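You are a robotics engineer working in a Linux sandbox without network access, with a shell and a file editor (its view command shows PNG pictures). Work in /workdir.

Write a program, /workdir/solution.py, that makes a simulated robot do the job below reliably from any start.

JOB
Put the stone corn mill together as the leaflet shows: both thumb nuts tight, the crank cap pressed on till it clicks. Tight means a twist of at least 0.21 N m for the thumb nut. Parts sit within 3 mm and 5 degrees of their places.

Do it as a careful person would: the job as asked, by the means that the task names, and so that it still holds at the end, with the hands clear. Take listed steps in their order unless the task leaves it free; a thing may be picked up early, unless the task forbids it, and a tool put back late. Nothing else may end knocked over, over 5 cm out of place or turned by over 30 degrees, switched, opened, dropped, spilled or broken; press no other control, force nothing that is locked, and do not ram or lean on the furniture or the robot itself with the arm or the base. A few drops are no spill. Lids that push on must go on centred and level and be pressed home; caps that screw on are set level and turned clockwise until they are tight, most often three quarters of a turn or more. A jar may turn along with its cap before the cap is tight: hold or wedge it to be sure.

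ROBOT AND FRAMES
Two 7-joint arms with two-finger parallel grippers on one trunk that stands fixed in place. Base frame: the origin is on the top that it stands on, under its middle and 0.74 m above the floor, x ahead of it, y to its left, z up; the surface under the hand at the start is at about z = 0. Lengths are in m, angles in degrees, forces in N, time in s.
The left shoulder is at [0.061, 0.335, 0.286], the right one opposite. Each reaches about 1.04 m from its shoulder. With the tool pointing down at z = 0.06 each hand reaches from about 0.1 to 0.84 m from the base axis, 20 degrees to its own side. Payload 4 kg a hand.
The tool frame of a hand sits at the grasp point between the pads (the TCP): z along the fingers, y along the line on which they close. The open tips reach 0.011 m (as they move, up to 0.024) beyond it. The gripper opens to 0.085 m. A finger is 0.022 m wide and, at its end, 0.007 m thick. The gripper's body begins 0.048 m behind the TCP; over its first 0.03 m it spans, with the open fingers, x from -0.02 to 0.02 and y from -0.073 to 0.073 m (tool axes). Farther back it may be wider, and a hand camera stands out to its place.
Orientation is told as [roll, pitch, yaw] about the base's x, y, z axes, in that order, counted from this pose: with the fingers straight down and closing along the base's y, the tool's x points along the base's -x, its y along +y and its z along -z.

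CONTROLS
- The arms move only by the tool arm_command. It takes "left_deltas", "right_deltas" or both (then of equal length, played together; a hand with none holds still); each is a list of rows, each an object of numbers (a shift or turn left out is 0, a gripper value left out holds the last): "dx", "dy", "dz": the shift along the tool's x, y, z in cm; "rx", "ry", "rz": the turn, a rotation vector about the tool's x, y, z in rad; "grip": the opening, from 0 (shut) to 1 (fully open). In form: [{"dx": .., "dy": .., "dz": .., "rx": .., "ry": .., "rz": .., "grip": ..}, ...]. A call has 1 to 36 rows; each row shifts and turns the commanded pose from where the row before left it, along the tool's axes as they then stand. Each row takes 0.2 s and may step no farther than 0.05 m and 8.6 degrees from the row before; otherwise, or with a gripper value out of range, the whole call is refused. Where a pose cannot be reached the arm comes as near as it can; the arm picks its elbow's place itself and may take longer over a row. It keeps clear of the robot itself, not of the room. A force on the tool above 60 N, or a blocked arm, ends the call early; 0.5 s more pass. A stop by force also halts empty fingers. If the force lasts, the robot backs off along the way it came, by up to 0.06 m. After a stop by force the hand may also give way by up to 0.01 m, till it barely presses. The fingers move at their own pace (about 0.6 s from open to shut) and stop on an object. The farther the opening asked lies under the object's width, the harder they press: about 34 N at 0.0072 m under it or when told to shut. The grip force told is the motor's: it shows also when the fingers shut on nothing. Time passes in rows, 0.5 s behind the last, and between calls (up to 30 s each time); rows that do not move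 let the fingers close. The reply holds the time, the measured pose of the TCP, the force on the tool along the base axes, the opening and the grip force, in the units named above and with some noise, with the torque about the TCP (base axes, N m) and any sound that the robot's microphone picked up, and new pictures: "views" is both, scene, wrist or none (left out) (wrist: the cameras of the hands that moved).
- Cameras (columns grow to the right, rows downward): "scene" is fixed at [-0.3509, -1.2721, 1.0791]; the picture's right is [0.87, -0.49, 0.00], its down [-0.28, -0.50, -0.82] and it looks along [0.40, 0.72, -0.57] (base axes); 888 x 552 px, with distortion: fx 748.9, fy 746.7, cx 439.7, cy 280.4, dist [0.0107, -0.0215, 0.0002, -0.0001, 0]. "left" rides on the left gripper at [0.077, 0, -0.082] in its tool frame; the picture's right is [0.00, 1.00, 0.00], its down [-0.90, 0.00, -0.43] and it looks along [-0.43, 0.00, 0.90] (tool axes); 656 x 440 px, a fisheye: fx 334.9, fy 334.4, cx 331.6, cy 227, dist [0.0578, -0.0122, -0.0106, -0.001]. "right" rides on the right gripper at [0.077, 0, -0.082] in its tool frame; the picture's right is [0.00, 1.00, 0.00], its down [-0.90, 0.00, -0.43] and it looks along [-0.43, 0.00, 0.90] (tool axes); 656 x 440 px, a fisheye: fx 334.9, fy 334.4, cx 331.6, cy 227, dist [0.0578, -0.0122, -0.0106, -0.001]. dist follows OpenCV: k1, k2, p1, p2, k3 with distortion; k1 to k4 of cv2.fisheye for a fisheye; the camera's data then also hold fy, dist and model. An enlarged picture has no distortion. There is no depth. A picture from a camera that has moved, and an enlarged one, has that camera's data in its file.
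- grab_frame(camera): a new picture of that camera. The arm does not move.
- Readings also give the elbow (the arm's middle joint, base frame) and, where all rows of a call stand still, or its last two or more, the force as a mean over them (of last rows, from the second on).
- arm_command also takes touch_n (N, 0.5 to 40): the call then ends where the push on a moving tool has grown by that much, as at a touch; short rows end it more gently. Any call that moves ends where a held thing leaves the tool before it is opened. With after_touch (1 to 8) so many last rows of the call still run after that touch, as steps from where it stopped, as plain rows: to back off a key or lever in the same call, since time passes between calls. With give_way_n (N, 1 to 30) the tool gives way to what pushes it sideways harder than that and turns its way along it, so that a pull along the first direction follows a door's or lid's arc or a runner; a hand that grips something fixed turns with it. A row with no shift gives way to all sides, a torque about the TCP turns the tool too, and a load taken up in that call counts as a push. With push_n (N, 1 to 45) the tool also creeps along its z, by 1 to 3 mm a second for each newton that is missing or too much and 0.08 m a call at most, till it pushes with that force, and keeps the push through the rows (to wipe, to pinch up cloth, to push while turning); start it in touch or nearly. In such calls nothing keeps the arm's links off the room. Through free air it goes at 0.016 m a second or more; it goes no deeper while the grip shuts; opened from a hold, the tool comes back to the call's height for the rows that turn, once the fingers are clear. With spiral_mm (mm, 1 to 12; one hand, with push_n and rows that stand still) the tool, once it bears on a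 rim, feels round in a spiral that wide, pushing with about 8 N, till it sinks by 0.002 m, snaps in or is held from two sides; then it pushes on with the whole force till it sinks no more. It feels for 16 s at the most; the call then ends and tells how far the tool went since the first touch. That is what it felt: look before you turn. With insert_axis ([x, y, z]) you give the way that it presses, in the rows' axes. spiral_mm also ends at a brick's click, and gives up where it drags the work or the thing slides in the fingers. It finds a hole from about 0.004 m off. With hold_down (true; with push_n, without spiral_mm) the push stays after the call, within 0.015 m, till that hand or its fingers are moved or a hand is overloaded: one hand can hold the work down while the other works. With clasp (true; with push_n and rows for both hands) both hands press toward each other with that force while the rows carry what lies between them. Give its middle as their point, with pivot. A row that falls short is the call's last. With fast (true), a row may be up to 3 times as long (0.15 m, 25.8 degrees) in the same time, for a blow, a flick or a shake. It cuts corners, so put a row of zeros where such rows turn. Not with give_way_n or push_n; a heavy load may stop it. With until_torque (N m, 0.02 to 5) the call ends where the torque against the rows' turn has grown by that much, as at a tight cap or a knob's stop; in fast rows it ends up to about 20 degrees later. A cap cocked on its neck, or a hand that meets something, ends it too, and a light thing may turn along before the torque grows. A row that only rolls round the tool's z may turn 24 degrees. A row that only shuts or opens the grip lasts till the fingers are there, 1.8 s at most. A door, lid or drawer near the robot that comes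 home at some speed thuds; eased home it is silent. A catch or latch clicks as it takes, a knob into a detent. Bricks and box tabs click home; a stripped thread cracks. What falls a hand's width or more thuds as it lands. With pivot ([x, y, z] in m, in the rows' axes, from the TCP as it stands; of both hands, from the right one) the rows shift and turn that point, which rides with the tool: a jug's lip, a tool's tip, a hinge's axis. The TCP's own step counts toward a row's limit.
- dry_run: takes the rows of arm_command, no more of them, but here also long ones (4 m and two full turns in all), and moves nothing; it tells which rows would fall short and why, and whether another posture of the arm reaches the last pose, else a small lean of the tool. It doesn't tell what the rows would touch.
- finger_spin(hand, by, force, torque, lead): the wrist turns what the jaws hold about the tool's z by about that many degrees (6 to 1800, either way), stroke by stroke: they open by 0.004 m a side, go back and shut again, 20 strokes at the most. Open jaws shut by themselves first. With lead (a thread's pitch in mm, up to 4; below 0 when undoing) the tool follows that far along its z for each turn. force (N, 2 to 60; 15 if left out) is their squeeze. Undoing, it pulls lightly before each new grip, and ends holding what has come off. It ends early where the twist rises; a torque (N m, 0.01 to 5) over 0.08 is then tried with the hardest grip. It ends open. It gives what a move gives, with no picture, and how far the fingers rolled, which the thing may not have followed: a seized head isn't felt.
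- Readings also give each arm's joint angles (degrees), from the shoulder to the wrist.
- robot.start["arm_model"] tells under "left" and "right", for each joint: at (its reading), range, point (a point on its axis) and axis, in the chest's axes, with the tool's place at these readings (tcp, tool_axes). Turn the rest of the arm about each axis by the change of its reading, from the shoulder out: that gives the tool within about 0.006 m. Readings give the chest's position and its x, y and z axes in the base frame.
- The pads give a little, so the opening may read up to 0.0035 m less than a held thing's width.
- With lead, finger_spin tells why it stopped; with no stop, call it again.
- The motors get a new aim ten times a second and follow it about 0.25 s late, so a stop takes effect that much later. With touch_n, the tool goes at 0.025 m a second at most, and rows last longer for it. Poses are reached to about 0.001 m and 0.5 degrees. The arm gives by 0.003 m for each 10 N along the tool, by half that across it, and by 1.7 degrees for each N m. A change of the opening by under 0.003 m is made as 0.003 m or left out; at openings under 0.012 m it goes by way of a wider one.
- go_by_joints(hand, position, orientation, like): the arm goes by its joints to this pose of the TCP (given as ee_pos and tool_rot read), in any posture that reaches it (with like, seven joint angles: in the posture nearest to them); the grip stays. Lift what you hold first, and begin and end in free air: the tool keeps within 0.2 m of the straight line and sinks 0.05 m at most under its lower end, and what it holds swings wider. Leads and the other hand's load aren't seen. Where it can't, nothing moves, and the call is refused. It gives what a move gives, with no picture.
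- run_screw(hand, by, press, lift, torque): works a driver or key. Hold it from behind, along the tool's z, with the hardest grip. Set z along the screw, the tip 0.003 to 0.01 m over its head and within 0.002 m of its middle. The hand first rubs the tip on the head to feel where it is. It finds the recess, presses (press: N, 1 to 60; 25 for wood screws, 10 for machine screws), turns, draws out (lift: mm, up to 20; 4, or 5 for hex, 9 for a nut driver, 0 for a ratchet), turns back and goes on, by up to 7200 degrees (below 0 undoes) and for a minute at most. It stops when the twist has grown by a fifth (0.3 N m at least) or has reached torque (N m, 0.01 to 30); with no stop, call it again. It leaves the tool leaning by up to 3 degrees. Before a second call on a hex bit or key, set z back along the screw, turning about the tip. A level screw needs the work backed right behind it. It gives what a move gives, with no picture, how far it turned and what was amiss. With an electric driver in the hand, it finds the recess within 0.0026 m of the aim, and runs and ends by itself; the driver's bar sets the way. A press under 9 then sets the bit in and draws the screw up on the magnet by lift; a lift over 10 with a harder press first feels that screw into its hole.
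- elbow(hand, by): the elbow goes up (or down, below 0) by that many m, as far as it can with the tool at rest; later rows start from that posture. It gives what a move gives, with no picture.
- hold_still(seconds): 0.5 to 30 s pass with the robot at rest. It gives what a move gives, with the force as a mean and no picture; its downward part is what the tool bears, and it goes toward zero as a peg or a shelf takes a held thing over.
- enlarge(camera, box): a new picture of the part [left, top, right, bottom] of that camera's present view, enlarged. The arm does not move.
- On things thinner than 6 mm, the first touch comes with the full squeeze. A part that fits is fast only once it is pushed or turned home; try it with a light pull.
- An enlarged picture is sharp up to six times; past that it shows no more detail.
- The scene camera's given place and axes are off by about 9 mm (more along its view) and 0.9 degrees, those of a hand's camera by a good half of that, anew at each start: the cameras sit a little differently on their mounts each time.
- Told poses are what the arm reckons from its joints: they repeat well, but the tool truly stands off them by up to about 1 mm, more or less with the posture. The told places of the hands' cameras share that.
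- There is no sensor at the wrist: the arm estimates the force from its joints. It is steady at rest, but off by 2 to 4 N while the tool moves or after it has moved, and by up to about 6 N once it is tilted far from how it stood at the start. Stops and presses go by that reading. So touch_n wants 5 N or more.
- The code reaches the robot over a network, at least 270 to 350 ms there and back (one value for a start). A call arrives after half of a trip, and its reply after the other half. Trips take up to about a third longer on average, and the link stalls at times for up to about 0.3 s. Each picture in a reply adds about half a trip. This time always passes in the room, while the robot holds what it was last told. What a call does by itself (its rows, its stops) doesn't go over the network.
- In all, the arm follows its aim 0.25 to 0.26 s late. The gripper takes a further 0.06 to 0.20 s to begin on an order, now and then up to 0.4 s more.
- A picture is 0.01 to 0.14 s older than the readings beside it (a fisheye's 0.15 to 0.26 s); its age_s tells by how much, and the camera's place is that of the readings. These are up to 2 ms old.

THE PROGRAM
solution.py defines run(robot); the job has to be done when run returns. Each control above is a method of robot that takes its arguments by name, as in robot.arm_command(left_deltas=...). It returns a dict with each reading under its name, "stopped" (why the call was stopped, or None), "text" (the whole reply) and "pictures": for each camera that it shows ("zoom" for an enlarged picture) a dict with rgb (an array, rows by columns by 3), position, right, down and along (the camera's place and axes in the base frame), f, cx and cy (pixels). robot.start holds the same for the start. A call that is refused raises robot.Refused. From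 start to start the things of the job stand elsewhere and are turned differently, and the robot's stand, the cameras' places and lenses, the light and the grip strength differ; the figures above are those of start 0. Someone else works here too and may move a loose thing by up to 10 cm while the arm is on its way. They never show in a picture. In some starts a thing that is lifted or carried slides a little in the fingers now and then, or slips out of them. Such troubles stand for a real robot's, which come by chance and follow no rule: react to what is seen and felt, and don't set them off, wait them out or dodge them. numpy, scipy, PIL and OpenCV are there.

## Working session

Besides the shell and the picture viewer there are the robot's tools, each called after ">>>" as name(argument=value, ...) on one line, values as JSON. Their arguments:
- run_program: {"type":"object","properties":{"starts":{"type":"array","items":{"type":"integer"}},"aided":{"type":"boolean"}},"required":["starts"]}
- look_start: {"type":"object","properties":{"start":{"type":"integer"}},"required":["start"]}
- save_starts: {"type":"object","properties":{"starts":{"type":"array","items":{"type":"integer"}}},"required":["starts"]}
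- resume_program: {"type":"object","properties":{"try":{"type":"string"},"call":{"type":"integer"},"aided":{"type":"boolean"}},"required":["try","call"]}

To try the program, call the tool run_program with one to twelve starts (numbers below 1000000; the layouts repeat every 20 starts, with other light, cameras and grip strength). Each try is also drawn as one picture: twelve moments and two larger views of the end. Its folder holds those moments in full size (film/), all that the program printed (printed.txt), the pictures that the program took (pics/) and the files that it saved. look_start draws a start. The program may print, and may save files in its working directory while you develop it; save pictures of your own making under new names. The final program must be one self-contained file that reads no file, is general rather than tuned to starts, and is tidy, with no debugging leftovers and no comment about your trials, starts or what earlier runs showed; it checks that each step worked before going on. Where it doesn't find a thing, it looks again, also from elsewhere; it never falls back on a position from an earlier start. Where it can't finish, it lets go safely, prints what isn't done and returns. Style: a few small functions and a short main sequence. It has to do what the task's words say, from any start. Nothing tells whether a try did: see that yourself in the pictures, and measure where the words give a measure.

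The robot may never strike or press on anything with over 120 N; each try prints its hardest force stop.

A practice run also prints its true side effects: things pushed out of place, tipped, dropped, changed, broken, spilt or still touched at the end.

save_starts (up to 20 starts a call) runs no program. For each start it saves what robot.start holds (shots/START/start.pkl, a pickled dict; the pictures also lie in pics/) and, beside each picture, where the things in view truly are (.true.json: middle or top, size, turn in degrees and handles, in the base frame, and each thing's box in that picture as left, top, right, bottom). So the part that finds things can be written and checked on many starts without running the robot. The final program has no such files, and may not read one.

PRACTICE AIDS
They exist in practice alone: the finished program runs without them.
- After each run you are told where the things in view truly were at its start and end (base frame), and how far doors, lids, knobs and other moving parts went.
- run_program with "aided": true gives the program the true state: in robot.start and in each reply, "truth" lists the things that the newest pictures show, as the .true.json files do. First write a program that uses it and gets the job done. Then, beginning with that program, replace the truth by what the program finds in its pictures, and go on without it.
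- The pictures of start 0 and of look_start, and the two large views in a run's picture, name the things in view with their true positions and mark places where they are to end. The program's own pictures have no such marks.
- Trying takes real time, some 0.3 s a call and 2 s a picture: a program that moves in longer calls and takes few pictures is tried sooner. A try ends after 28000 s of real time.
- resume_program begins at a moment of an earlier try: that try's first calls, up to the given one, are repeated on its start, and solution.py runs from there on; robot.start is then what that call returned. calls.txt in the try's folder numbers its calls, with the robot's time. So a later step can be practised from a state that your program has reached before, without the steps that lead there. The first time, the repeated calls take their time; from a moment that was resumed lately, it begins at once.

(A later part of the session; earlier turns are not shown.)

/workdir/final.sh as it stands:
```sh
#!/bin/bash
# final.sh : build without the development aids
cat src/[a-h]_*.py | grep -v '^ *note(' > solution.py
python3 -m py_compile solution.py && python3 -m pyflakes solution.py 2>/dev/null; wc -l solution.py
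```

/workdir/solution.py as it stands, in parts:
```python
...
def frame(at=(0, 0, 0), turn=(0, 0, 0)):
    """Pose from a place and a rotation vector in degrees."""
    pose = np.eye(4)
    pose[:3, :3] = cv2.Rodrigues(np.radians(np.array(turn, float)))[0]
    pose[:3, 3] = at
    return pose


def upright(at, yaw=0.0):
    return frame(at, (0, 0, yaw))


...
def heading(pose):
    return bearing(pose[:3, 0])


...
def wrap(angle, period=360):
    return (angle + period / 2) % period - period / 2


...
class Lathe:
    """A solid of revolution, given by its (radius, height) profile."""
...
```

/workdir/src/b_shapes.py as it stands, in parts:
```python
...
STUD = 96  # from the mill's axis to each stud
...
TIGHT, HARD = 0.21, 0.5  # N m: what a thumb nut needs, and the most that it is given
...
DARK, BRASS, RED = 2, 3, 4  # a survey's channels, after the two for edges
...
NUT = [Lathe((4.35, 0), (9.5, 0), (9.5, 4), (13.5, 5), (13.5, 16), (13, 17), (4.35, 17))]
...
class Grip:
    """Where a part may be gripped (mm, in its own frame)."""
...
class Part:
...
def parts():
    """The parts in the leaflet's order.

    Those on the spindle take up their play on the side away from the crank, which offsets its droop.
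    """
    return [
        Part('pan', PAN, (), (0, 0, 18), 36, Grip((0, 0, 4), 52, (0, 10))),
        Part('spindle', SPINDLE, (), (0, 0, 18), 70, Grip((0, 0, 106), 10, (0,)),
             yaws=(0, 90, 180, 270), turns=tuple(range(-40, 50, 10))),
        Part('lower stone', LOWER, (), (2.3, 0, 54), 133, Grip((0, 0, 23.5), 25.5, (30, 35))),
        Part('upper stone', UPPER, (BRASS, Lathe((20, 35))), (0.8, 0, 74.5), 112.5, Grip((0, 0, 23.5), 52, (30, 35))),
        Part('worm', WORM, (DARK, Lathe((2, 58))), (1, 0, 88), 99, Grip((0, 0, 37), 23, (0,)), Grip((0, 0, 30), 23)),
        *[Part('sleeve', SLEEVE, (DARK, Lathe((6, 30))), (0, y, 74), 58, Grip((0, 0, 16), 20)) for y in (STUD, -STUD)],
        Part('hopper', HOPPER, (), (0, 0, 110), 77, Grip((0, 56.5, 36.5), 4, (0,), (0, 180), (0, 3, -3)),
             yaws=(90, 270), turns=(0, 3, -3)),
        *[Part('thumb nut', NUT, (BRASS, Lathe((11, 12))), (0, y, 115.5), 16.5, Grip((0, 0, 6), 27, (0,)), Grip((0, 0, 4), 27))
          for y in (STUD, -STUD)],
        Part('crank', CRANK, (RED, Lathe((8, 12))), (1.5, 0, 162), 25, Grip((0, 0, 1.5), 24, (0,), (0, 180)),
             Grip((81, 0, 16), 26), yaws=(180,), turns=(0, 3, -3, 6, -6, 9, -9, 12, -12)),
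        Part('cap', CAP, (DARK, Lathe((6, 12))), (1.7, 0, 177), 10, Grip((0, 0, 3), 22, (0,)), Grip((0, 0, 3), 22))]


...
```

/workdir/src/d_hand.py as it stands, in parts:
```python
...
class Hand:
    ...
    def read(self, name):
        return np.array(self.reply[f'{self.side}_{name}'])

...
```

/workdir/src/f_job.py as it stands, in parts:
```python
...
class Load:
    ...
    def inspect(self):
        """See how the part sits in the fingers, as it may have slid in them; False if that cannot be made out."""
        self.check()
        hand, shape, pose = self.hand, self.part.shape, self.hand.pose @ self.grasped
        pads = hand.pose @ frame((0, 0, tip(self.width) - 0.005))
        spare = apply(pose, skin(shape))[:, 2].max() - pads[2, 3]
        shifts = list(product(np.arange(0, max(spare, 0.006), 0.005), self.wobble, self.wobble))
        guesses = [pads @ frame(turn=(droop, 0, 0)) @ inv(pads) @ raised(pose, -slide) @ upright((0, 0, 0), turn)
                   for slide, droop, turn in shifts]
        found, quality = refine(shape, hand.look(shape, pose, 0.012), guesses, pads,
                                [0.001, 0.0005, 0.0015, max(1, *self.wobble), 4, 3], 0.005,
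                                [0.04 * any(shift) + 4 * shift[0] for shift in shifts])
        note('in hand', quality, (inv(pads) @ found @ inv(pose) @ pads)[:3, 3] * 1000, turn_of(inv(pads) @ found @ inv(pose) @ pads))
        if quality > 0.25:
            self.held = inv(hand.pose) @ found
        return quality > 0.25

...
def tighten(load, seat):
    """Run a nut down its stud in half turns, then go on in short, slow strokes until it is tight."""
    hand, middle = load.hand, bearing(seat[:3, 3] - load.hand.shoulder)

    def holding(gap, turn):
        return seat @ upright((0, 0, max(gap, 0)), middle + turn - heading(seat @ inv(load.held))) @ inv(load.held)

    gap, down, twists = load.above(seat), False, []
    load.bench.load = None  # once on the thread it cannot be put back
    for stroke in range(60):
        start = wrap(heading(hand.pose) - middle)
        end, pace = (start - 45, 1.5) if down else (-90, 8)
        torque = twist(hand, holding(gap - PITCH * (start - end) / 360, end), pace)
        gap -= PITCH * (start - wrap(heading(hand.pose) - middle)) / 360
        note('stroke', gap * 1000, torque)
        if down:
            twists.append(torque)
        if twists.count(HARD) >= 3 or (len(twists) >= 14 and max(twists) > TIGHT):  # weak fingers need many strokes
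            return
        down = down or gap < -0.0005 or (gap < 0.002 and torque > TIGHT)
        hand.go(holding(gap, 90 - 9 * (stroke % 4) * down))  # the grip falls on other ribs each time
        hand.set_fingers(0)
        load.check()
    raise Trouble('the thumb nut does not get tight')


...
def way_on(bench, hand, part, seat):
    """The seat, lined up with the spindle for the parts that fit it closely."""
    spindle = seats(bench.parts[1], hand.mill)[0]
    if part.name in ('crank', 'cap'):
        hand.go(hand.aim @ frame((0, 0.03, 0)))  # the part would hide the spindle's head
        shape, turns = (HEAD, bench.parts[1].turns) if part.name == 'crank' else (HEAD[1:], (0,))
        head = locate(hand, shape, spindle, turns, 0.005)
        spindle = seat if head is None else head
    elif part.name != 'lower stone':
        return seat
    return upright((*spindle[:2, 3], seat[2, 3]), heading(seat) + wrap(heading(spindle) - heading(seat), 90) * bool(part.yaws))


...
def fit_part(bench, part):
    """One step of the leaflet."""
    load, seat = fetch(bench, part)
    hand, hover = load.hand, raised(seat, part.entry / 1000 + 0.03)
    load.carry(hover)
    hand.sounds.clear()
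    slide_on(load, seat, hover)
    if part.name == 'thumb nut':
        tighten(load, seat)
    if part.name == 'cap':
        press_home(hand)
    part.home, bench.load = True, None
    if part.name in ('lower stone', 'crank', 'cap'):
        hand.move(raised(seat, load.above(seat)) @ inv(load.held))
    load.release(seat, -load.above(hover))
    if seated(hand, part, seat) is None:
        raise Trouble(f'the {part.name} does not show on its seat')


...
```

```bash
cd /workdir && cp -r src src_bak4 && python3 - <<'E'
import re
p='src/f_job.py'; s=open(p).read()
s=s.replace("""        if quality > 0.25:
            self.held = inv(hand.pose) @ found
        return quality > 0.25""","""        if quality > 0.18:
            self.held = inv(hand.pose) @ found
        return quality > 0.18""")
s=s.replace("twists.count(HARD) >= 3","twists.count(HARD) >= 5")
s=s.replace("if part.name in ('lower stone', 'crank', 'cap'):","if part.name in ('lower stone', 'upper stone', 'crank', 'cap'):")
open(p,'w').write(s)
p='src/b_shapes.py'; s=open(p).read()
s=s.replace("(0.8, 0, 74.5)","(0.7, 0, 74.5)")
open(p,'w').write(s)
E
cat st2.py st3.py; python3 st2.py 039 | cut -c1-200; python3 st3.py 039
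```

```text
import glob,re,sys,numpy as np
for f in sorted(sum([glob.glob(f'runs/{p}*/log.txt') for p in sys.argv[1:]],[])):
    S=[]; g=[]
    for l in open(f):
        if '=====' in l: S.append([])
        m=re.search(r'stroke (\S+) (\S+)',l)
        if m: S[-1].append((float(m.group(1)),float(m.group(2))))
    print(f[5:17],' | '.join(f"n{len(s)} "+' '.join(f'{t*100:.0f}' for g,t in s[12:][:20]) for s in S if s))
import glob,re,sys,numpy as np
for f in sorted(sum([glob.glob(f'runs/{p}*/log.txt') for p in sys.argv[1:]],[])):
    S=[]; yaw=None; out=[]; ends=[]
    for l in open(f):
        if '=====' in l: S=[]
        m=re.search(r'yaw (\S+) seen \S+\]\s+in hand',l)
        if m: yaw=float(m.group(1))
        m=re.search(r'above (\S+)',l)
        if m: ab=float(m.group(1))
        m=re.search(r'stroke (\S+) (\S+)',l)
        if m: S.append(float(m.group(2)))
        m=re.search(r'yaw (\S+) seen \S+\]\s+seated',l)
        if m and S: out.append(f"n{len(S)} above {ab:.1f} turn {(yaw-float(m.group(1)))%360:.0f}"); S=[]
    print(f[5:17],' | '.join(out))
039_start312 n18 50 13 50 50 22 50 | n19 50 50 6 50 25 11 50
039_start313 n17 50 50 15 50 50 | n17 50 50 50 40 50
039_start314 n18 31 22 13 50 50 50 | n20 -2 19 6 3 3 50 50 50
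039_start315 n21 40 50 23 4 50 32 15 3 50 | n18 50 50 50 15 3 50
039_start316 n16 50 50 50 50 | n16 50 50 50 50
039_start317 n29 3 9 0 14 7 0 27 16 7 -2 34 14 13 2 25 24 14 | n28 16 29 5 -5 29 50 10 1 50 13 9 2 28 20 14 50
039_start318 n22 14 26 1 18 36 19 50 -1 50 50 | n18 32 50 10 10 50 50
039_start319 n24 -2 -7 -8 10 -13 34 18 50 0 50 26 50 | n29 -6 -7 -7 0 1 35 18 15 4 25 28 18 8 8 27 17 11
039_start320 
039_start321 n26 5 3 25 22 50 4 48 25 16 7 21 28 10 50 | n27 22 18 11 -13 25 23 24 -15 50 23 22 19 22 20 32
039_start322 n27 27 18 10 8 6 16 50 8 1 50 12 9 -13 22 23 | n21 50 4 50 26 12 5 8 50 50
039_start323 n26 6 11 5 50 50 -3 31 15 18 3 39 27 18 50 | n28 10 10 50 15 14 50 31 26 11 13 24 21 20 10 7 23
039_start312 n18 above 8.1 turn 26 | n19 above 7.9 turn 26
039_start313 n17 above 8.0 turn 25 | n17 above 7.9 turn 26
039_start314 n18 above 7.6 turn 25 | n20 above 7.7 turn 19
039_start315 n21 above 7.9 turn 27 | n18 above 8.0 turn 24
039_start316 n16 above 7.8 turn 22 | n16 above 7.8 turn 26
039_start317 n29 above 8.0 turn 25 | n28 above 7.9 turn 24
039_start318 n22 above 7.8 turn 27 | n18 above 7.9 turn 23
039_start319 n24 above 7.9 turn 25 | n29 above 8.0 turn 27
039_start320 
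039_start321 n26 above 7.6 turn 24 | n27 above 7.0 turn 27
039_start322 n27 above 7.3 turn 24 | n21 above 8.2 turn 21
039_start323 n26 above 8.2 turn 25 | n28 above 7.4 turn 27
```

```bash
cd /workdir && ls runs/039_start320 | head -20; ls runs/039_start320 | wc -l; cat runs/039_start320/printed.txt; ls runs/023_start20*/printed.txt; tail -n 5 runs/023_start2*/printed.txt | cut -c1-200
```

```text
calls.txt
f058.pkl
f064.pkl
f069.pkl
f072.pkl
f078.pkl
f083.pkl
f086.pkl
f092.pkl
f099.pkl
f102.pkl
f108.pkl
f114.pkl
f118.pkl
f162.pkl
f201.pkl
f239.pkl
f277.pkl
film
film.png
149
the part slipped out of the fingers
the worm is not where it was
the worm is not where it was
the worm is not where it was
the worm is not where it was
gave up on the worm
not fitted: worm, sleeve, sleeve, hopper, thumb nut, thumb nut, crank, cap
runs/023_start200/printed.txt
runs/023_start201/printed.txt
runs/023_start202/printed.txt
runs/023_start203/printed.txt
runs/023_start204/printed.txt
runs/023_start205/printed.txt
runs/023_start206/printed.txt
runs/023_start207/printed.txt
runs/023_start208/printed.txt
runs/023_start209/printed.txt
==> runs/023_start200/printed.txt <==
the mill is assembled

==> runs/023_start201/printed.txt <==
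the mill is assembled

==> runs/023_start202/printed.txt <==
the part slipped out of the fingers
the part slipped out of the fingers
the part slipped out of the fingers
the part slipped out of the fingers
the mill is assembled

==> runs/023_start203/printed.txt <==
the mill is assembled

==> runs/023_start204/printed.txt <==
the part slipped out of the fingers
the hopper does not go down
the part slipped out of the fingers
the mill is assembled

==> runs/023_start205/printed.txt <==
the crank does not go down
the mill is assembled

==> runs/023_start206/printed.txt <==
the hopper was not found
the hopper was not found
the hopper was not found
gave up on the hopper
not fitted: hopper, thumb nut, thumb nut, crank, cap

==> runs/023_start207/printed.txt <==
the mill is assembled

==> runs/023_start208/printed.txt <==
the mill is assembled

==> runs/023_start209/printed.txt <==
the mill is assembled

==> runs/023_start210/printed.txt <==
the mill is assembled

==> runs/023_start211/printed.txt <==
the spindle is not in the fingers
the spindle is not in the fingers
the spindle is not in the fingers
gave up on the spindle
not fitted: spindle, lower stone, upper stone, worm, sleeve, sleeve, hopper, thumb nut, thumb nut, crank, cap
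```

```bash
cd /workdir && ./final.sh && awk 'length>120{print FILENAME": "FNR": "$0}' solution.py; grep -n "note\b" solution.py | head; python3 -m pyflakes solution.py
```

```text
1073 solution.py
solution.py: 239:         *[Part('thumb nut', NUT, (BRASS, Lathe((11, 12))), (0, y, 115.5), 16.5, Grip((0, 0, 6), 27, (0,)), Grip((0, 0, 4), 27))
solution.py: 524:         """Poses along a line, at most `step` m and `pace` degrees apart; the hand turns the way that the wrist allows."""
solution.py: 695:         spots = [self.mill @ frame((x, y, 0)) for x in np.arange(-0.14, 0.141, 0.02) for y in np.arange(-0.36, 0.361, 0.02)]
solution.py: 950:     return upright((*spindle[:2, 3], seat[2, 3]), heading(seat) + wrap(heading(spindle) - heading(seat), 90) * bool(part.yaws))
python3.13: No module named pyflakes
```

```bash
cd /workdir && python3 - <<'E'
def sub(p,a,b):
    s=open(p).read(); assert s.count(a)==1,(p,a); open(p,'w').write(s.replace(a,b))
sub('src/b_shapes.py',"""        *[Part('thumb nut', NUT, (BRASS, Lathe((11, 12))), (0, y, 115.5), 16.5, Grip((0, 0, 6), 27, (0,)), Grip((0, 0, 4), 27))
          for y in (STUD, -STUD)],""","""        *[Part('thumb nut', NUT, (BRASS, Lathe((11, 12))), (0, y, 115.5), 16.5, Grip((0, 0, 6), 27, (0,)),
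               Grip((0, 0, 4), 27)) for y in (STUD, -STUD)],""")
sub('src/d_hand.py','''"""Poses along a line, at most `step` m and `pace` degrees apart; the hand turns the way that the wrist allows."""''','''"""Poses along a line, at most `step` m and `pace` degrees apart, turning the way that the wrist allows."""''')
sub('src/e_plan.py',"""        spots = [self.mill @ frame((x, y, 0)) for x in np.arange(-0.14, 0.141, 0.02) for y in np.arange(-0.36, 0.361, 0.02)]
""","""        spots = [self.mill @ frame(spot) for spot in np.mgrid[-7:8, -18:19, 0:1].reshape(3, -1).T * 0.02]
""")
sub('src/f_job.py',"""    return upright((*spindle[:2, 3], seat[2, 3]), heading(seat) + wrap(heading(spindle) - heading(seat), 90) * bool(part.yaws))
""","""    turn = wrap(heading(spindle) - heading(seat), 90) if part.yaws else 0
    return upright((*spindle[:2, 3], seat[2, 3]), heading(seat) + turn)
""")
E
./final.sh && awk 'length>120{print FILENAME": "FNR": "$0}' solution.py
```

```text
1074 solution.py
```

>>> run_program(starts=[400])

```text
start 400: the program ran to its end; ended at 1108 s after 403 calls; force stops 0; side effects: none; picture: runs/040_start400/film.png
truly, at the start (base frame, m): masa pan middle [0.52, 0.31, 0.027], turned -158.0 degrees; mill spindle middle [0.482, 0.125, 0.097], turned -90.0 degrees; lower millstone middle [0.277, 0.275, 0.029], turned -90.0 degrees; upper millstone middle [0.277, 0.14, 0.03], turned -90.0 degrees; feed worm middle [0.503, -0.019, 0.041], turned 131.0 degrees; spacer sleeve middle [0.376, -0.242, 0.03], turned -102.0 degrees; spacer sleeve middle [0.223, -0.338, 0.03], turned 103.0 degrees; mill hopper middle [0.462, -0.302, 0.035], turned -90.0 degrees; mill crank middle [0.332, -0.297, 0.034], turned -90.0 degrees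; thumb nut middle [0.281, -0.338, 0.021], turned 169.0 degrees; thumb nut middle [0.311, -0.396, 0.021], turned 57.0 degrees; crank cap middle [0.25, -0.087, 0.02], turned -166.0 degrees; mill leaflet middle [0.663, -0.078, 0.133], turned -88.0 degrees; mill foot middle [0.372, -0.04, 0.078], turned -90.0 degrees; white parts board middle [0.372, -0.04, 0.024], turned -90.0 degrees; red salsa jar middle [0.252, -0.535, 0.036], turned -100.0 degrees
truly, at the end (base frame, m): masa pan middle [0.373, -0.04, 0.045], turned 124.0 degrees; mill spindle middle [0.372, -0.04, 0.115], turned -90.0 degrees; lower millstone middle [0.373, -0.04, 0.083], turned -75.0 degrees; upper millstone middle [0.373, -0.04, 0.104], turned -75.0 degrees; feed worm middle [0.373, -0.04, 0.129], turned 131.0 degrees; spacer sleeve middle [0.372, -0.136, 0.104], turned -73.0 degrees; spacer sleeve middle [0.373, 0.056, 0.104], turned -79.0 degrees; mill hopper middle [0.371, -0.04, 0.145], turned -90.0 degrees; mill crank middle [0.329, -0.041, 0.193], turned -180.0 degrees; thumb nut middle [0.372, -0.136, 0.136], turned 174.0 degrees; thumb nut middle [0.372, 0.056, 0.136], turned 106.0 degrees; crank cap middle [0.372, -0.041, 0.197], turned -46.0 degrees; red salsa jar middle [0.252, -0.535, 0.036], turned -100.0 degrees; green salsa jar middle [0.272, -0.625, 0.036], turned -98.0 degrees; masa flour box middle [0.292, -0.73, 0.038], turned -7.0 degrees
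the mill is assembled
```

```bash
cd /workdir && cp solution.py final_v2.py
```

```text
(no output)
```

>>> run_program(starts=[401,402,403,404,405,406,407,408,409,410,411,412])

```text
start 401: the program ran to its end; ended at 1283 s after 455 calls; force stops 0; side effects: none; picture: runs/041_start401/film.png
truly, at the start (base frame, m): masa pan middle [0.42, 0.276, 0.027], turned -126.0 degrees; mill spindle middle [0.432, 0.075, 0.097], turned -90.0 degrees; lower millstone middle [0.227, 0.225, 0.029], turned -90.0 degrees; upper millstone middle [0.227, 0.09, 0.03], turned -90.0 degrees; feed worm middle [0.475, -0.173, 0.041], turned 57.0 degrees; spacer sleeve middle [0.323, -0.343, 0.03], turned -155.0 degrees; spacer sleeve middle [0.173, -0.242, 0.03], turned -36.0 degrees; mill hopper middle [0.412, -0.352, 0.035], turned -90.0 degrees; mill crank middle [0.282, -0.347, 0.034], turned -90.0 degrees; thumb nut middle [0.214, -0.254, 0.021], turned -92.0 degrees; thumb nut middle [0.324, -0.409, 0.021], turned -74.0 degrees; crank cap middle [0.208, 0.007, 0.02], turned -153.0 degrees; mill foot middle [0.322, -0.09, 0.078], turned -90.0 degrees; white parts board middle [0.322, -0.09, 0.024], turned -90.0 degrees; mill leaflet middle [0.613, -0.081, 0.133], turned -90.0 degrees
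truly, at the end (base frame, m): masa pan middle [0.322, -0.09, 0.045], turned -169.0 degrees; mill spindle middle [0.322, -0.09, 0.115], turned -90.0 degrees; lower millstone middle [0.323, -0.09, 0.083], turned -66.0 degrees; upper millstone middle [0.322, -0.089, 0.104], turned -89.0 degrees; feed worm middle [0.323, -0.09, 0.129], turned 87.0 degrees; spacer sleeve middle [0.322, -0.186, 0.104], turned -111.0 degrees; spacer sleeve middle [0.322, 0.006, 0.104], turned -51.0 degrees; mill hopper middle [0.322, -0.09, 0.145], turned 90.0 degrees; mill crank middle [0.279, -0.09, 0.193], turned 180.0 degrees; thumb nut middle [0.322, 0.006, 0.136], turned -157.0 degrees; thumb nut middle [0.322, -0.186, 0.136], turned -26.0 degrees; crank cap middle [0.322, -0.09, 0.197], turned 167.0 degrees; red salsa jar middle [0.202, -0.585, 0.036], turned -100.0 degrees; green salsa jar middle [0.222, -0.675, 0.036], turned -98.0 degrees; masa flour box middle [0.242, -0.78, 0.038], turned -7.0 degrees
the upper stone is not where it was
the mill is assembled

start 402: the program ran to its end; ended at 1265 s after 462 calls; force stops 0; side effects: none; picture: runs/041_start402/film.png
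truly, at the start (base frame, m): masa pan middle [0.469, 0.311, 0.027], turned -137.0 degrees; mill spindle middle [0.482, 0.125, 0.097], turned -90.0 degrees; lower millstone middle [0.278, 0.312, 0.029], turned -173.0 degrees; upper millstone middle [0.277, 0.14, 0.03], turned -90.0 degrees; feed worm middle [0.372, -0.199, 0.041], turned -10.0 degrees; spacer sleeve middle [0.291, -0.309, 0.03], turned 37.0 degrees; spacer sleeve middle [0.453, -0.262, 0.03], turned -4.0 degrees; mill hopper middle [0.493, -0.357, 0.035], turned 0.0 degrees; mill crank middle [0.262, -0.382, 0.034], turned -149.0 degrees; thumb nut middle [0.254, -0.05, 0.021], turned -77.0 degrees; thumb nut middle [0.267, -0.161, 0.021], turned 177.0 degrees; crank cap middle [0.223, -0.138, 0.02], turned 92.0 degrees; mill foot middle [0.372, -0.04, 0.078], turned -90.0 degrees; white parts board middle [0.372, -0.04, 0.024], turned -90.0 degrees; mill leaflet middle [0.676, -0.061, 0.133], turned -89.0 degrees
truly, at the end (base frame, m): masa pan middle [0.373, -0.04, 0.045], turned 178.0 degrees; mill spindle middle [0.372, -0.04, 0.115], turned -91.0 degrees; lower millstone middle [0.373, -0.04, 0.083], turned -158.0 degrees; upper millstone middle [0.372, -0.04, 0.104], turned -75.0 degrees; feed worm middle [0.373, -0.04, 0.129], turned -11.0 degrees; spacer sleeve middle [0.373, 0.056, 0.104], turned -22.0 degrees; spacer sleeve middle [0.371, -0.136, 0.104], turned 71.0 degrees; mill hopper middle [0.445, -0.144, 0.063], turned 78.0 degrees; mill crank middle [0.33, -0.04, 0.193], turned 179.0 degrees; thumb nut middle [0.372, 0.056, 0.136], turned -2.0 degrees; thumb nut middle [0.372, -0.136, 0.136], turned -168.0 degrees; crank cap middle [0.372, -0.041, 0.197], turned 120.0 degrees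; red salsa jar middle [0.252, -0.535, 0.036], turned -100.0 degrees; green salsa jar middle [0.272, -0.625, 0.036], turned -98.0 degrees; masa flour box middle [0.292, -0.73, 0.038], turned -7.0 degrees
the part slipped out of the fingers
the part slipped out of the fingers
the mill is assembled

start 403: the program ran to its end; ended at 1219 s after 463 calls; force stops 0; side effects: none; picture: runs/041_start403/film.png
truly, at the start (base frame, m): masa pan middle [0.389, 0.376, 0.027], turned -82.0 degrees; mill spindle middle [0.432, 0.175, 0.097], turned -90.0 degrees; lower millstone middle [0.196, 0.322, 0.029], turned -62.0 degrees; upper millstone middle [0.227, 0.19, 0.03], turned -90.0 degrees; feed worm middle [0.324, 0.187, 0.041], turned 70.0 degrees; spacer sleeve middle [0.182, 0.049, 0.03], turned -7.0 degrees; spacer sleeve middle [0.191, -0.102, 0.03], turned 103.0 degrees; mill hopper middle [0.412, -0.252, 0.035], turned -90.0 degrees; mill crank middle [0.238, -0.259, 0.034], turned -170.0 degrees; thumb nut middle [0.292, -0.355, 0.021], turned -92.0 degrees; thumb nut middle [0.215, -0.357, 0.021], turned 82.0 degrees; crank cap middle [0.207, -0.002, 0.02], turned -109.0 degrees; mill leaflet middle [0.612, -0.078, 0.133], turned -87.0 degrees; mill foot middle [0.322, 0.01, 0.078], turned -90.0 degrees; white parts board middle [0.322, 0.01, 0.024], turned -90.0 degrees
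truly, at the end (base frame, m): masa pan middle [0.322, 0.01, 0.045], turned -141.0 degrees; mill spindle middle [0.322, 0.01, 0.115], turned -90.0 degrees; lower millstone middle [0.323, 0.011, 0.083], turned -6.0 degrees; upper millstone middle [0.323, 0.01, 0.104], turned -59.0 degrees; feed worm middle [0.323, 0.01, 0.129], turned 55.0 degrees; spacer sleeve middle [0.322, -0.086, 0.104], turned -37.0 degrees; spacer sleeve middle [0.323, 0.106, 0.104], turned 132.0 degrees; mill hopper middle [0.322, 0.01, 0.145], turned -90.0 degrees; mill crank middle [0.279, 0.011, 0.193], turned 180.0 degrees; thumb nut middle [0.322, 0.106, 0.136], turned -101.0 degrees; thumb nut middle [0.322, -0.086, 0.136], turned -137.0 degrees; crank cap middle [0.322, 0.011, 0.197], turned -53.0 degrees; red salsa jar middle [0.202, -0.485, 0.036], turned -100.0 degrees; green salsa jar middle [0.222, -0.575, 0.036], turned -98.0 degrees; masa flour box middle [0.242, -0.68, 0.038], turned -7.0 degrees
the upper stone is not where it was
the mill is assembled

start 404: the program ran to its end; ended at 1160 s after 435 calls; force stops 0; side effects: none; picture: runs/041_start404/film.png
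truly, at the start (base frame, m): masa pan middle [0.453, 0.285, 0.027], turned -179.0 degrees; mill spindle middle [0.482, 0.125, 0.097], turned -90.0 degrees; lower millstone middle [0.286, 0.294, 0.029], turned -104.0 degrees; upper millstone middle [0.277, 0.14, 0.03], turned -90.0 degrees; feed worm middle [0.526, 0.019, 0.041], turned 92.0 degrees; spacer sleeve middle [0.255, -0.026, 0.03], turned -94.0 degrees; spacer sleeve middle [0.246, -0.121, 0.03], turned -138.0 degrees; mill hopper middle [0.492, -0.346, 0.035], turned -91.0 degrees; mill crank middle [0.341, -0.394, 0.034], turned -45.0 degrees; thumb nut middle [0.297, -0.295, 0.021], turned -52.0 degrees; thumb nut middle [0.39, -0.305, 0.021], turned -71.0 degrees; crank cap middle [0.321, -0.227, 0.02], turned 2.0 degrees; mill leaflet middle [0.671, 0.082, 0.133], turned -90.0 degrees; mill foot middle [0.372, -0.04, 0.078], turned -90.0 degrees; white parts board middle [0.372, -0.04, 0.024], turned -90.0 degrees
truly, at the end (base frame, m): masa pan middle [0.372, -0.04, 0.045], turned 137.0 degrees; mill spindle middle [0.372, -0.04, 0.115], turned -92.0 degrees; lower millstone middle [0.373, -0.039, 0.083], turned -97.0 degrees; upper millstone middle [0.373, -0.04, 0.104], turned -76.0 degrees; feed worm middle [0.373, -0.04, 0.129], turned 111.0 degrees; spacer sleeve middle [0.372, -0.136, 0.104], turned -93.0 degrees; spacer sleeve middle [0.373, 0.056, 0.104], turned -114.0 degrees; mill hopper middle [0.371, -0.04, 0.145], turned -90.0 degrees; mill crank middle [0.33, -0.038, 0.193], turned 178.0 degrees; thumb nut middle [0.372, -0.136, 0.136], turned -36.0 degrees; thumb nut middle [0.372, 0.056, 0.136], turned -37.0 degrees; crank cap middle [0.372, -0.04, 0.197], turned 27.0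 degrees; red salsa jar middle [0.252, -0.535, 0.036], turned -100.0 degrees; green salsa jar middle [0.272, -0.625, 0.036], turned -98.0 degrees; masa flour box middle [0.292, -0.73, 0.038], turned -7.0 degrees; mill leaflet middle [0.671, 0.082, 0.133], turned -90.0 degrees
the mill is assembled

start 405: the program ran to its end; ended at 1434 s after 489 calls; force stops 0; side effects: none; picture: runs/041_start405/film.png
truly, at the start (base frame, m): masa pan middle [0.509, 0.295, 0.027], turned 109.0 degrees; mill spindle middle [0.482, 0.125, 0.097], turned -90.0 degrees; lower millstone middle [0.269, 0.309, 0.029], turned 14.0 degrees; upper millstone middle [0.277, 0.14, 0.03], turned -90.0 degrees; feed worm middle [0.51, -0.022, 0.041], turned 129.0 degrees; spacer sleeve middle [0.251, -0.407, 0.03], turned 176.0 degrees; spacer sleeve middle [0.232, -0.236, 0.03], turned -15.0 degrees; mill hopper middle [0.485, -0.366, 0.035], turned -151.0 degrees; mill crank middle [0.332, -0.297, 0.034], turned -90.0 degrees; thumb nut middle [0.276, -0.329, 0.021], turned -138.0 degrees; thumb nut middle [0.31, -0.391, 0.021], turned -16.0 degrees; crank cap middle [0.257, 0.03, 0.02], turned -41.0 degrees; mill foot middle [0.372, -0.04, 0.078], turned -90.0 degrees; white parts board middle [0.372, -0.04, 0.024], turned -90.0 degrees; mill leaflet middle [0.662, -0.04, 0.133], turned -90.0 degrees
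truly, at the end (base frame, m): masa pan middle [0.373, -0.04, 0.045], turned 34.0 degrees; mill spindle middle [0.373, -0.04, 0.115], turned -89.0 degrees; lower millstone middle [0.373, -0.04, 0.083], turned 30.0 degrees; upper millstone middle [0.372, -0.039, 0.104], turned -75.0 degrees; feed worm middle [0.373, -0.04, 0.129], turned 127.0 degrees; spacer sleeve middle [0.373, 0.056, 0.104], turned 147.0 degrees; spacer sleeve middle [0.372, -0.135, 0.104], turned -15.0 degrees; mill hopper middle [0.371, -0.04, 0.145], turned -90.0 degrees; mill crank middle [0.331, -0.041, 0.194], turned -179.0 degrees; thumb nut middle [0.372, -0.136, 0.136], turned -136.0 degrees; thumb nut middle [0.372, 0.056, 0.136], turned -13.0 degrees; crank cap middle [0.373, -0.04, 0.197], turned -82.0 degrees; red salsa jar middle [0.252, -0.535, 0.036], turned -100.0 degrees; green salsa jar middle [0.272, -0.625, 0.036], turned -98.0 degrees; masa flour box middle [0.292, -0.73, 0.038], turned -7.0 degrees
the mill is assembled

start 406: the program ran to its end; ended at 1512 s after 531 calls; force stops 0; side effects: none; picture: runs/041_start406/film.png
truly, at the start (base frame, m): masa pan middle [0.479, 0.313, 0.027], turned 127.0 degrees; mill spindle middle [0.482, 0.125, 0.097], turned -90.0 degrees; lower millstone middle [0.266, 0.302, 0.029], turned -147.0 degrees; upper millstone middle [0.277, 0.14, 0.03], turned -90.0 degrees; feed worm middle [0.492, -0.142, 0.041], turned -8.0 degrees; spacer sleeve middle [0.277, -0.308, 0.03], turned 138.0 degrees; spacer sleeve middle [0.311, -0.257, 0.03], turned -19.0 degrees; mill hopper middle [0.462, -0.302, 0.035], turned -90.0 degrees; mill crank middle [0.236, -0.123, 0.034], turned -72.0 degrees; thumb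 nut middle [0.346, -0.343, 0.021], turned -106.0 degrees; thumb nut middle [0.267, -0.378, 0.021], turned -90.0 degrees; crank cap middle [0.229, -0.338, 0.02], turned -74.0 degrees; mill foot middle [0.372, -0.04, 0.078], turned -90.0 degrees; mill leaflet middle [0.664, -0.027, 0.133], turned -87.0 degrees; white parts board middle [0.372, -0.04, 0.024], turned -90.0 degrees; red salsa jar middle [0.252, -0.535, 0.036], turned -100.0 degrees
truly, at the end (base frame, m): masa pan middle [0.371, -0.04, 0.045], turned 83.0 degrees; mill spindle middle [0.372, -0.039, 0.115], turned -90.0 degrees; lower millstone middle [0.373, -0.04, 0.083], turned -141.0 degrees; upper millstone middle [0.371, -0.04, 0.104], turned -76.0 degrees; feed worm middle [0.372, -0.039, 0.129], turned 35.0 degrees; spacer sleeve middle [0.371, -0.136, 0.104], turned -118.0 degrees; spacer sleeve middle [0.372, 0.056, 0.104], turned -6.0 degrees; mill hopper middle [0.371, -0.039, 0.145], turned -90.0 degrees; mill crank middle [0.329, -0.039, 0.193], turned -180.0 degrees; thumb nut middle [0.372, 0.056, 0.136], turned -75.0 degrees; thumb nut middle [0.371, -0.136, 0.136], turned 30.0 degrees; crank cap middle [0.372, -0.039, 0.197], turned -107.0 degrees; red salsa jar middle [0.252, -0.535, 0.036], turned -100.0 degrees; green salsa jar middle [0.272, -0.625, 0.036], turned -98.0 degrees; masa flour box middle [0.292, -0.73, 0.038], turned -7.0 degrees
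the cap has shifted in the fingers
the mill is assembled

start 407: the program ran to its end; ended at 1340 s after 470 calls; force stops 0; side effects: none; picture: runs/041_start407/film.png
truly, at the start (base frame, m): masa pan middle [0.442, 0.255, 0.027], turned -90.0 degrees; mill spindle middle [0.482, 0.125, 0.097], turned -90.0 degrees; lower millstone middle [0.227, 0.318, 0.029], turned -26.0 degrees; upper millstone middle [0.248, 0.178, 0.03], turned -84.0 degrees; feed worm middle [0.526, -0.008, 0.041], turned -65.0 degrees; spacer sleeve middle [0.353, 0.122, 0.03], turned -28.0 degrees; spacer sleeve middle [0.227, -0.026, 0.03], turned -51.0 degrees; mill hopper middle [0.45, -0.405, 0.035], turned -85.0 degrees; mill crank middle [0.404, -0.249, 0.034], turned 13.0 degrees; thumb nut middle [0.289, -0.279, 0.021], turned 162.0 degrees; thumb nut middle [0.223, -0.356, 0.021], turned 2.0 degrees; crank cap middle [0.27, -0.36, 0.02], turned 52.0 degrees; mill leaflet middle [0.665, -0.046, 0.133], turned -93.0 degrees; mill foot middle [0.372, -0.04, 0.078], turned -90.0 degrees; white parts board middle [0.372, -0.04, 0.024], turned -90.0 degrees
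truly, at the end (base frame, m): masa pan middle [0.372, -0.04, 0.045], turned -120.0 degrees; mill spindle middle [0.372, -0.04, 0.115], turned -89.0 degrees; lower millstone middle [0.373, -0.04, 0.083], turned 3.0 degrees; upper millstone middle [0.373, -0.04, 0.104], turned 81.0 degrees; feed worm middle [0.373, -0.04, 0.129], turned -51.0 degrees; spacer sleeve middle [0.372, -0.136, 0.104], turned -104.0 degrees; spacer sleeve middle [0.372, 0.056, 0.104], turned -36.0 degrees; mill hopper middle [0.372, -0.04, 0.145], turned 90.0 degrees; mill crank middle [0.329, -0.041, 0.193], turned -179.0 degrees; thumb nut middle [0.372, 0.056, 0.136], turned 131.0 degrees; thumb nut middle [0.372, -0.136, 0.136], turned 125.0 degrees; crank cap middle [0.372, -0.04, 0.197], turned 173.0 degrees; red salsa jar middle [0.252, -0.535, 0.036], turned -100.0 degrees; green salsa jar middle [0.272, -0.625, 0.036], turned -98.0 degrees; masa flour box middle [0.292, -0.73, 0.038], turned -7.0 degrees
the mill is assembled

start 408: the program ran to its end; ended at 1375 s after 475 calls; force stops 0; side effects: none; picture: runs/041_start408/film.png
truly, at the start (base frame, m): masa pan middle [0.381, 0.248, 0.027], turned -85.0 degrees; mill spindle middle [0.432, 0.075, 0.097], turned -90.0 degrees; lower millstone middle [0.21, 0.271, 0.029], turned -108.0 degrees; upper millstone middle [0.179, 0.028, 0.03], turned -174.0 degrees; feed worm middle [0.432, -0.162, 0.041], turned -30.0 degrees; spacer sleeve middle [0.186, -0.09, 0.03], turned -15.0 degrees; spacer sleeve middle [0.256, -0.36, 0.03], turned -43.0 degrees; mill hopper middle [0.412, -0.352, 0.035], turned -90.0 degrees; mill crank middle [0.274, -0.445, 0.034], turned 147.0 degrees; thumb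 nut middle [0.319, -0.313, 0.021], turned 99.0 degrees; thumb nut middle [0.178, -0.414, 0.021], turned 47.0 degrees; crank cap middle [0.203, -0.236, 0.02], turned -118.0 degrees; mill leaflet middle [0.617, -0.121, 0.133], turned -91.0 degrees; mill foot middle [0.322, -0.09, 0.078], turned -90.0 degrees; white parts board middle [0.322, -0.09, 0.024], turned -90.0 degrees; red salsa jar middle [0.202, -0.585, 0.036], turned -100.0 degrees
truly, at the end (base frame, m): masa pan middle [0.322, -0.09, 0.045], turned -134.0 degrees; mill spindle middle [0.322, -0.09, 0.115], turned -89.0 degrees; lower millstone middle [0.323, -0.09, 0.083], turned -92.0 degrees; upper millstone middle [0.322, -0.09, 0.104], turned -7.0 degrees; feed worm middle [0.322, -0.09, 0.129], turned 0.0 degrees; spacer sleeve middle [0.322, -0.186, 0.104], turned -37.0 degrees; spacer sleeve middle [0.322, 0.006, 0.104], turned 92.0 degrees; mill hopper middle [0.322, -0.09, 0.145], turned 90.0 degrees; mill crank middle [0.279, -0.09, 0.193], turned -179.0 degrees; thumb nut middle [0.322, 0.006, 0.136], turned 144.0 degrees; thumb nut middle [0.322, -0.186, 0.136], turned 27.0 degrees; crank cap middle [0.322, -0.09, 0.197], turned -54.0 degrees; red salsa jar middle [0.202, -0.585, 0.036], turned -100.0 degrees; green salsa jar middle [0.222, -0.675, 0.036], turned -98.0 degrees; masa flour box middle [0.242, -0.78, 0.038], turned -7.0 degrees
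the lower stone is not in the fingers
the part slipped out of the fingers
the mill is assembled

start 409: the program ran to its end; ended at 1120 s after 416 calls; force stops 0; side effects: none; picture: runs/041_start409/film.png
truly, at the start (base frame, m): masa pan middle [0.48, 0.314, 0.027], turned 27.0 degrees; mill spindle middle [0.482, 0.125, 0.097], turned -90.0 degrees; lower millstone middle [0.225, 0.31, 0.029], turned -35.0 degrees; upper millstone middle [0.277, 0.14, 0.03], turned -90.0 degrees; feed worm middle [0.492, 0.027, 0.041], turned -87.0 degrees; spacer sleeve middle [0.247, -0.062, 0.03], turned 0.0 degrees; spacer sleeve middle [0.277, -0.261, 0.03], turned -63.0 degrees; mill hopper middle [0.462, -0.302, 0.035], turned -90.0 degrees; mill crank middle [0.333, -0.315, 0.034], turned -4.0 degrees; thumb nut middle [0.267, -0.187, 0.021], turned 16.0 degrees; thumb nut middle [0.302, -0.375, 0.021], turned 38.0 degrees; crank cap middle [0.247, -0.002, 0.02], turned -61.0 degrees; mill leaflet middle [0.659, -0.039, 0.133], turned -91.0 degrees; mill foot middle [0.372, -0.04, 0.078], turned -90.0 degrees; white parts board middle [0.372, -0.04, 0.024], turned -90.0 degrees
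truly, at the end (base frame, m): masa pan middle [0.372, -0.041, 0.045], turned -16.0 degrees; mill spindle middle [0.372, -0.04, 0.115], turned -90.0 degrees; lower millstone middle [0.373, -0.04, 0.083], turned -7.0 degrees; upper millstone middle [0.372, -0.04, 0.104], turned -75.0 degrees; feed worm middle [0.372, -0.04, 0.129], turned -87.0 degrees; spacer sleeve middle [0.372, 0.056, 0.104], turned -18.0 degrees; spacer sleeve middle [0.371, -0.136, 0.104], turned 55.0 degrees; mill hopper middle [0.371, -0.04, 0.145], turned -90.0 degrees; mill crank middle [0.33, -0.04, 0.193], turned 180.0 degrees; thumb nut middle [0.372, 0.056, 0.136], turned 67.0 degrees; thumb nut middle [0.372, -0.136, 0.136], turned -1.0 degrees; crank cap middle [0.372, -0.04, 0.197], turned -106.0 degrees; red salsa jar middle [0.252, -0.535, 0.036], turned -100.0 degrees; green salsa jar middle [0.272, -0.625, 0.036], turned -98.0 degrees; masa flour box middle [0.292, -0.73, 0.038], turned -7.0 degrees
the mill is assembled

start 410: the program ran to its end; ended at 485 s after 162 calls; force stops 0; side effects: none; picture: runs/041_start410/film.png
truly, at the start (base frame, m): masa pan middle [0.442, 0.255, 0.027], turned -90.0 degrees; mill spindle middle [0.482, 0.125, 0.097], turned -90.0 degrees; lower millstone middle [0.277, 0.275, 0.029], turned -90.0 degrees; upper millstone middle [0.277, 0.14, 0.03], turned -90.0 degrees; feed worm middle [0.53, 0.079, 0.041], turned -169.0 degrees; spacer sleeve middle [0.32, -0.199, 0.03], turned 177.0 degrees; spacer sleeve middle [0.23, -0.318, 0.03], turned 147.0 degrees; mill hopper middle [0.459, -0.334, 0.035], turned 79.0 degrees; mill crank middle [0.303, -0.29, 0.034], turned -90.0 degrees; thumb nut middle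 [0.251, -0.119, 0.021], turned 10.0 degrees; thumb nut middle [0.226, -0.187, 0.021], turned 90.0 degrees; crank cap middle [0.253, 0.026, 0.02], turned 15.0 degrees; mill foot middle [0.372, -0.04, 0.078], turned -90.0 degrees; mill leaflet middle [0.667, 0.008, 0.133], turned -87.0 degrees; white parts board middle [0.372, -0.04, 0.024], turned -90.0 degrees; red salsa jar middle [0.252, -0.535, 0.036], turned -100.0 degrees
truly, at the end (base frame, m): masa pan middle [0.41, 0.161, 0.045], turned -92.0 degrees; mill spindle middle [0.485, 0.123, 0.097], turned -90.0 degrees; lower millstone middle [0.277, 0.275, 0.029], turned -90.0 degrees; upper millstone middle [0.277, 0.14, 0.03], turned -90.0 degrees; feed worm middle [0.53, 0.079, 0.041], turned -169.0 degrees; spacer sleeve middle [0.32, -0.199, 0.03], turned 177.0 degrees; spacer sleeve middle [0.23, -0.318, 0.03], turned 147.0 degrees; mill hopper middle [0.459, -0.334, 0.035], turned 79.0 degrees; mill crank middle [0.303, -0.29, 0.034], turned -90.0 degrees; thumb nut middle [0.251, -0.119, 0.021], turned 10.0 degrees; thumb nut middle [0.226, -0.187, 0.021], turned 90.0 degrees; crank cap middle [0.253, 0.026, 0.02], turned 15.0 degrees; red salsa jar middle [0.252, -0.535, 0.036], turned -100.0 degrees; green salsa jar middle [0.272, -0.625, 0.036], turned -98.0 degrees; masa flour box middle [0.292, -0.73, 0.038], turned -7.0 degrees
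the part slipped out of the fingers
the pan is not where it was
the pan is not where it was
the pan is not where it was
the pan is not where it was
gave up on the pan
not fitted: pan, spindle, lower stone, upper stone, worm, sleeve, sleeve, hopper, thumb nut, thumb nut, crank, cap

start 411: the program ran to its end; ended at 1470 s after 513 calls; force stops 0; side effects: none; picture: runs/041_start411/film.png
truly, at the start (base frame, m): masa pan middle [0.442, 0.305, 0.027], turned -90.0 degrees; mill spindle middle [0.482, 0.175, 0.097], turned -90.0 degrees; lower millstone middle [0.25, 0.352, 0.029], turned 145.0 degrees; upper millstone middle [0.277, 0.19, 0.03], turned -90.0 degrees; feed worm middle [0.525, 0.202, 0.041], turned 5.0 degrees; spacer sleeve middle [0.293, -0.284, 0.03], turned 116.0 degrees; spacer sleeve middle [0.226, -0.075, 0.03], turned -38.0 degrees; mill hopper middle [0.462, -0.252, 0.035], turned -90.0 degrees; mill crank middle [0.322, -0.181, 0.034], turned 26.0 degrees; thumb nut middle [0.31, -0.332, 0.021], turned -30.0 degrees; thumb nut middle [0.247, -0.281, 0.021], turned 170.0 degrees; crank cap middle [0.228, -0.185, 0.02], turned 91.0 degrees; mill leaflet middle [0.653, 0.016, 0.133], turned -91.0 degrees; mill foot middle [0.372, 0.01, 0.078], turned -90.0 degrees; white parts board middle [0.372, 0.01, 0.024], turned -90.0 degrees
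truly, at the end (base frame, m): masa pan middle [0.372, 0.009, 0.045], turned -134.0 degrees; mill spindle middle [0.372, 0.01, 0.115], turned -92.0 degrees; lower millstone middle [0.373, 0.01, 0.083], turned 161.0 degrees; upper millstone middle [0.372, 0.011, 0.104], turned -75.0 degrees; feed worm middle [0.372, 0.01, 0.129], turned -39.0 degrees; spacer sleeve middle [0.371, -0.086, 0.104], turned 132.0 degrees; spacer sleeve middle [0.372, 0.106, 0.104], turned -8.0 degrees; mill hopper middle [0.372, 0.01, 0.145], turned -90.0 degrees; mill crank middle [0.33, 0.011, 0.193], turned 178.0 degrees; thumb nut middle [0.372, -0.086, 0.136], turned -16.0 degrees; thumb nut middle [0.372, 0.106, 0.136], turned 159.0 degrees; crank cap middle [0.372, 0.01, 0.197], turned 107.0 degrees; red salsa jar middle [0.252, -0.485, 0.036], turned -100.0 degrees; green salsa jar middle [0.272, -0.575, 0.036], turned -98.0 degrees; masa flour box middle [0.292, -0.68, 0.038], turned -7.0 degrees; mill foot middle [0.372, 0.01, 0.078], turned -90.0 degrees
the part slipped out of the fingers
the mill is assembled

start 412: the program ran to its end; ended at 1415 s after 484 calls; force stops 0; side effects: none; picture: runs/041_start412/film.png
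truly, at the start (base frame, m): masa pan middle [0.392, 0.255, 0.027], turned -90.0 degrees; mill spindle middle [0.432, 0.125, 0.097], turned -90.0 degrees; lower millstone middle [0.233, 0.324, 0.029], turned 150.0 degrees; upper millstone middle [0.227, 0.14, 0.03], turned -90.0 degrees; feed worm middle [0.374, 0.145, 0.041], turned -73.0 degrees; spacer sleeve middle [0.268, -0.389, 0.03], turned -154.0 degrees; spacer sleeve middle [0.303, -0.217, 0.03], turned -105.0 degrees; mill hopper middle [0.412, -0.302, 0.035], turned -90.0 degrees; mill crank middle [0.283, -0.298, 0.034], turned -156.0 degrees; thumb nut middle [0.179, -0.345, 0.021], turned -154.0 degrees; thumb nut middle [0.21, -0.139, 0.021], turned -118.0 degrees; crank cap middle [0.186, -0.015, 0.02], turned 37.0 degrees; mill leaflet middle [0.621, 0.028, 0.133], turned -88.0 degrees; mill foot middle [0.322, -0.04, 0.078], turned -90.0 degrees; white parts board middle [0.322, -0.04, 0.024], turned -90.0 degrees
truly, at the end (base frame, m): masa pan middle [0.323, -0.041, 0.045], turned -137.0 degrees; mill spindle middle [0.323, -0.04, 0.115], turned -90.0 degrees; lower millstone middle [0.323, -0.04, 0.083], turned 159.0 degrees; upper millstone middle [0.322, -0.04, 0.104], turned -136.0 degrees; feed worm middle [0.323, -0.039, 0.129], turned -88.0 degrees; spacer sleeve middle [0.323, 0.057, 0.104], turned 10.0 degrees; spacer sleeve middle [0.322, -0.136, 0.104], turned -125.0 degrees; mill hopper middle [0.322, -0.04, 0.145], turned -90.0 degrees; mill crank middle [0.28, -0.039, 0.193], turned 180.0 degrees; thumb nut middle [0.322, -0.136, 0.136], turned -44.0 degrees; thumb nut middle [0.322, 0.056, 0.136], turned -129.0 degrees; crank cap middle [0.323, -0.039, 0.197], turned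 -23.0 degrees; red salsa jar middle [0.202, -0.535, 0.036], turned -100.0 degrees; green salsa jar middle [0.222, -0.625, 0.036], turned -98.0 degrees; masa flour box middle [0.242, -0.73, 0.038], turned -7.0 degrees; mill leaflet middle [0.621, 0.028, 0.133], turned -88.0 degrees
the part slipped out of the fingers
the mill is assembled
```

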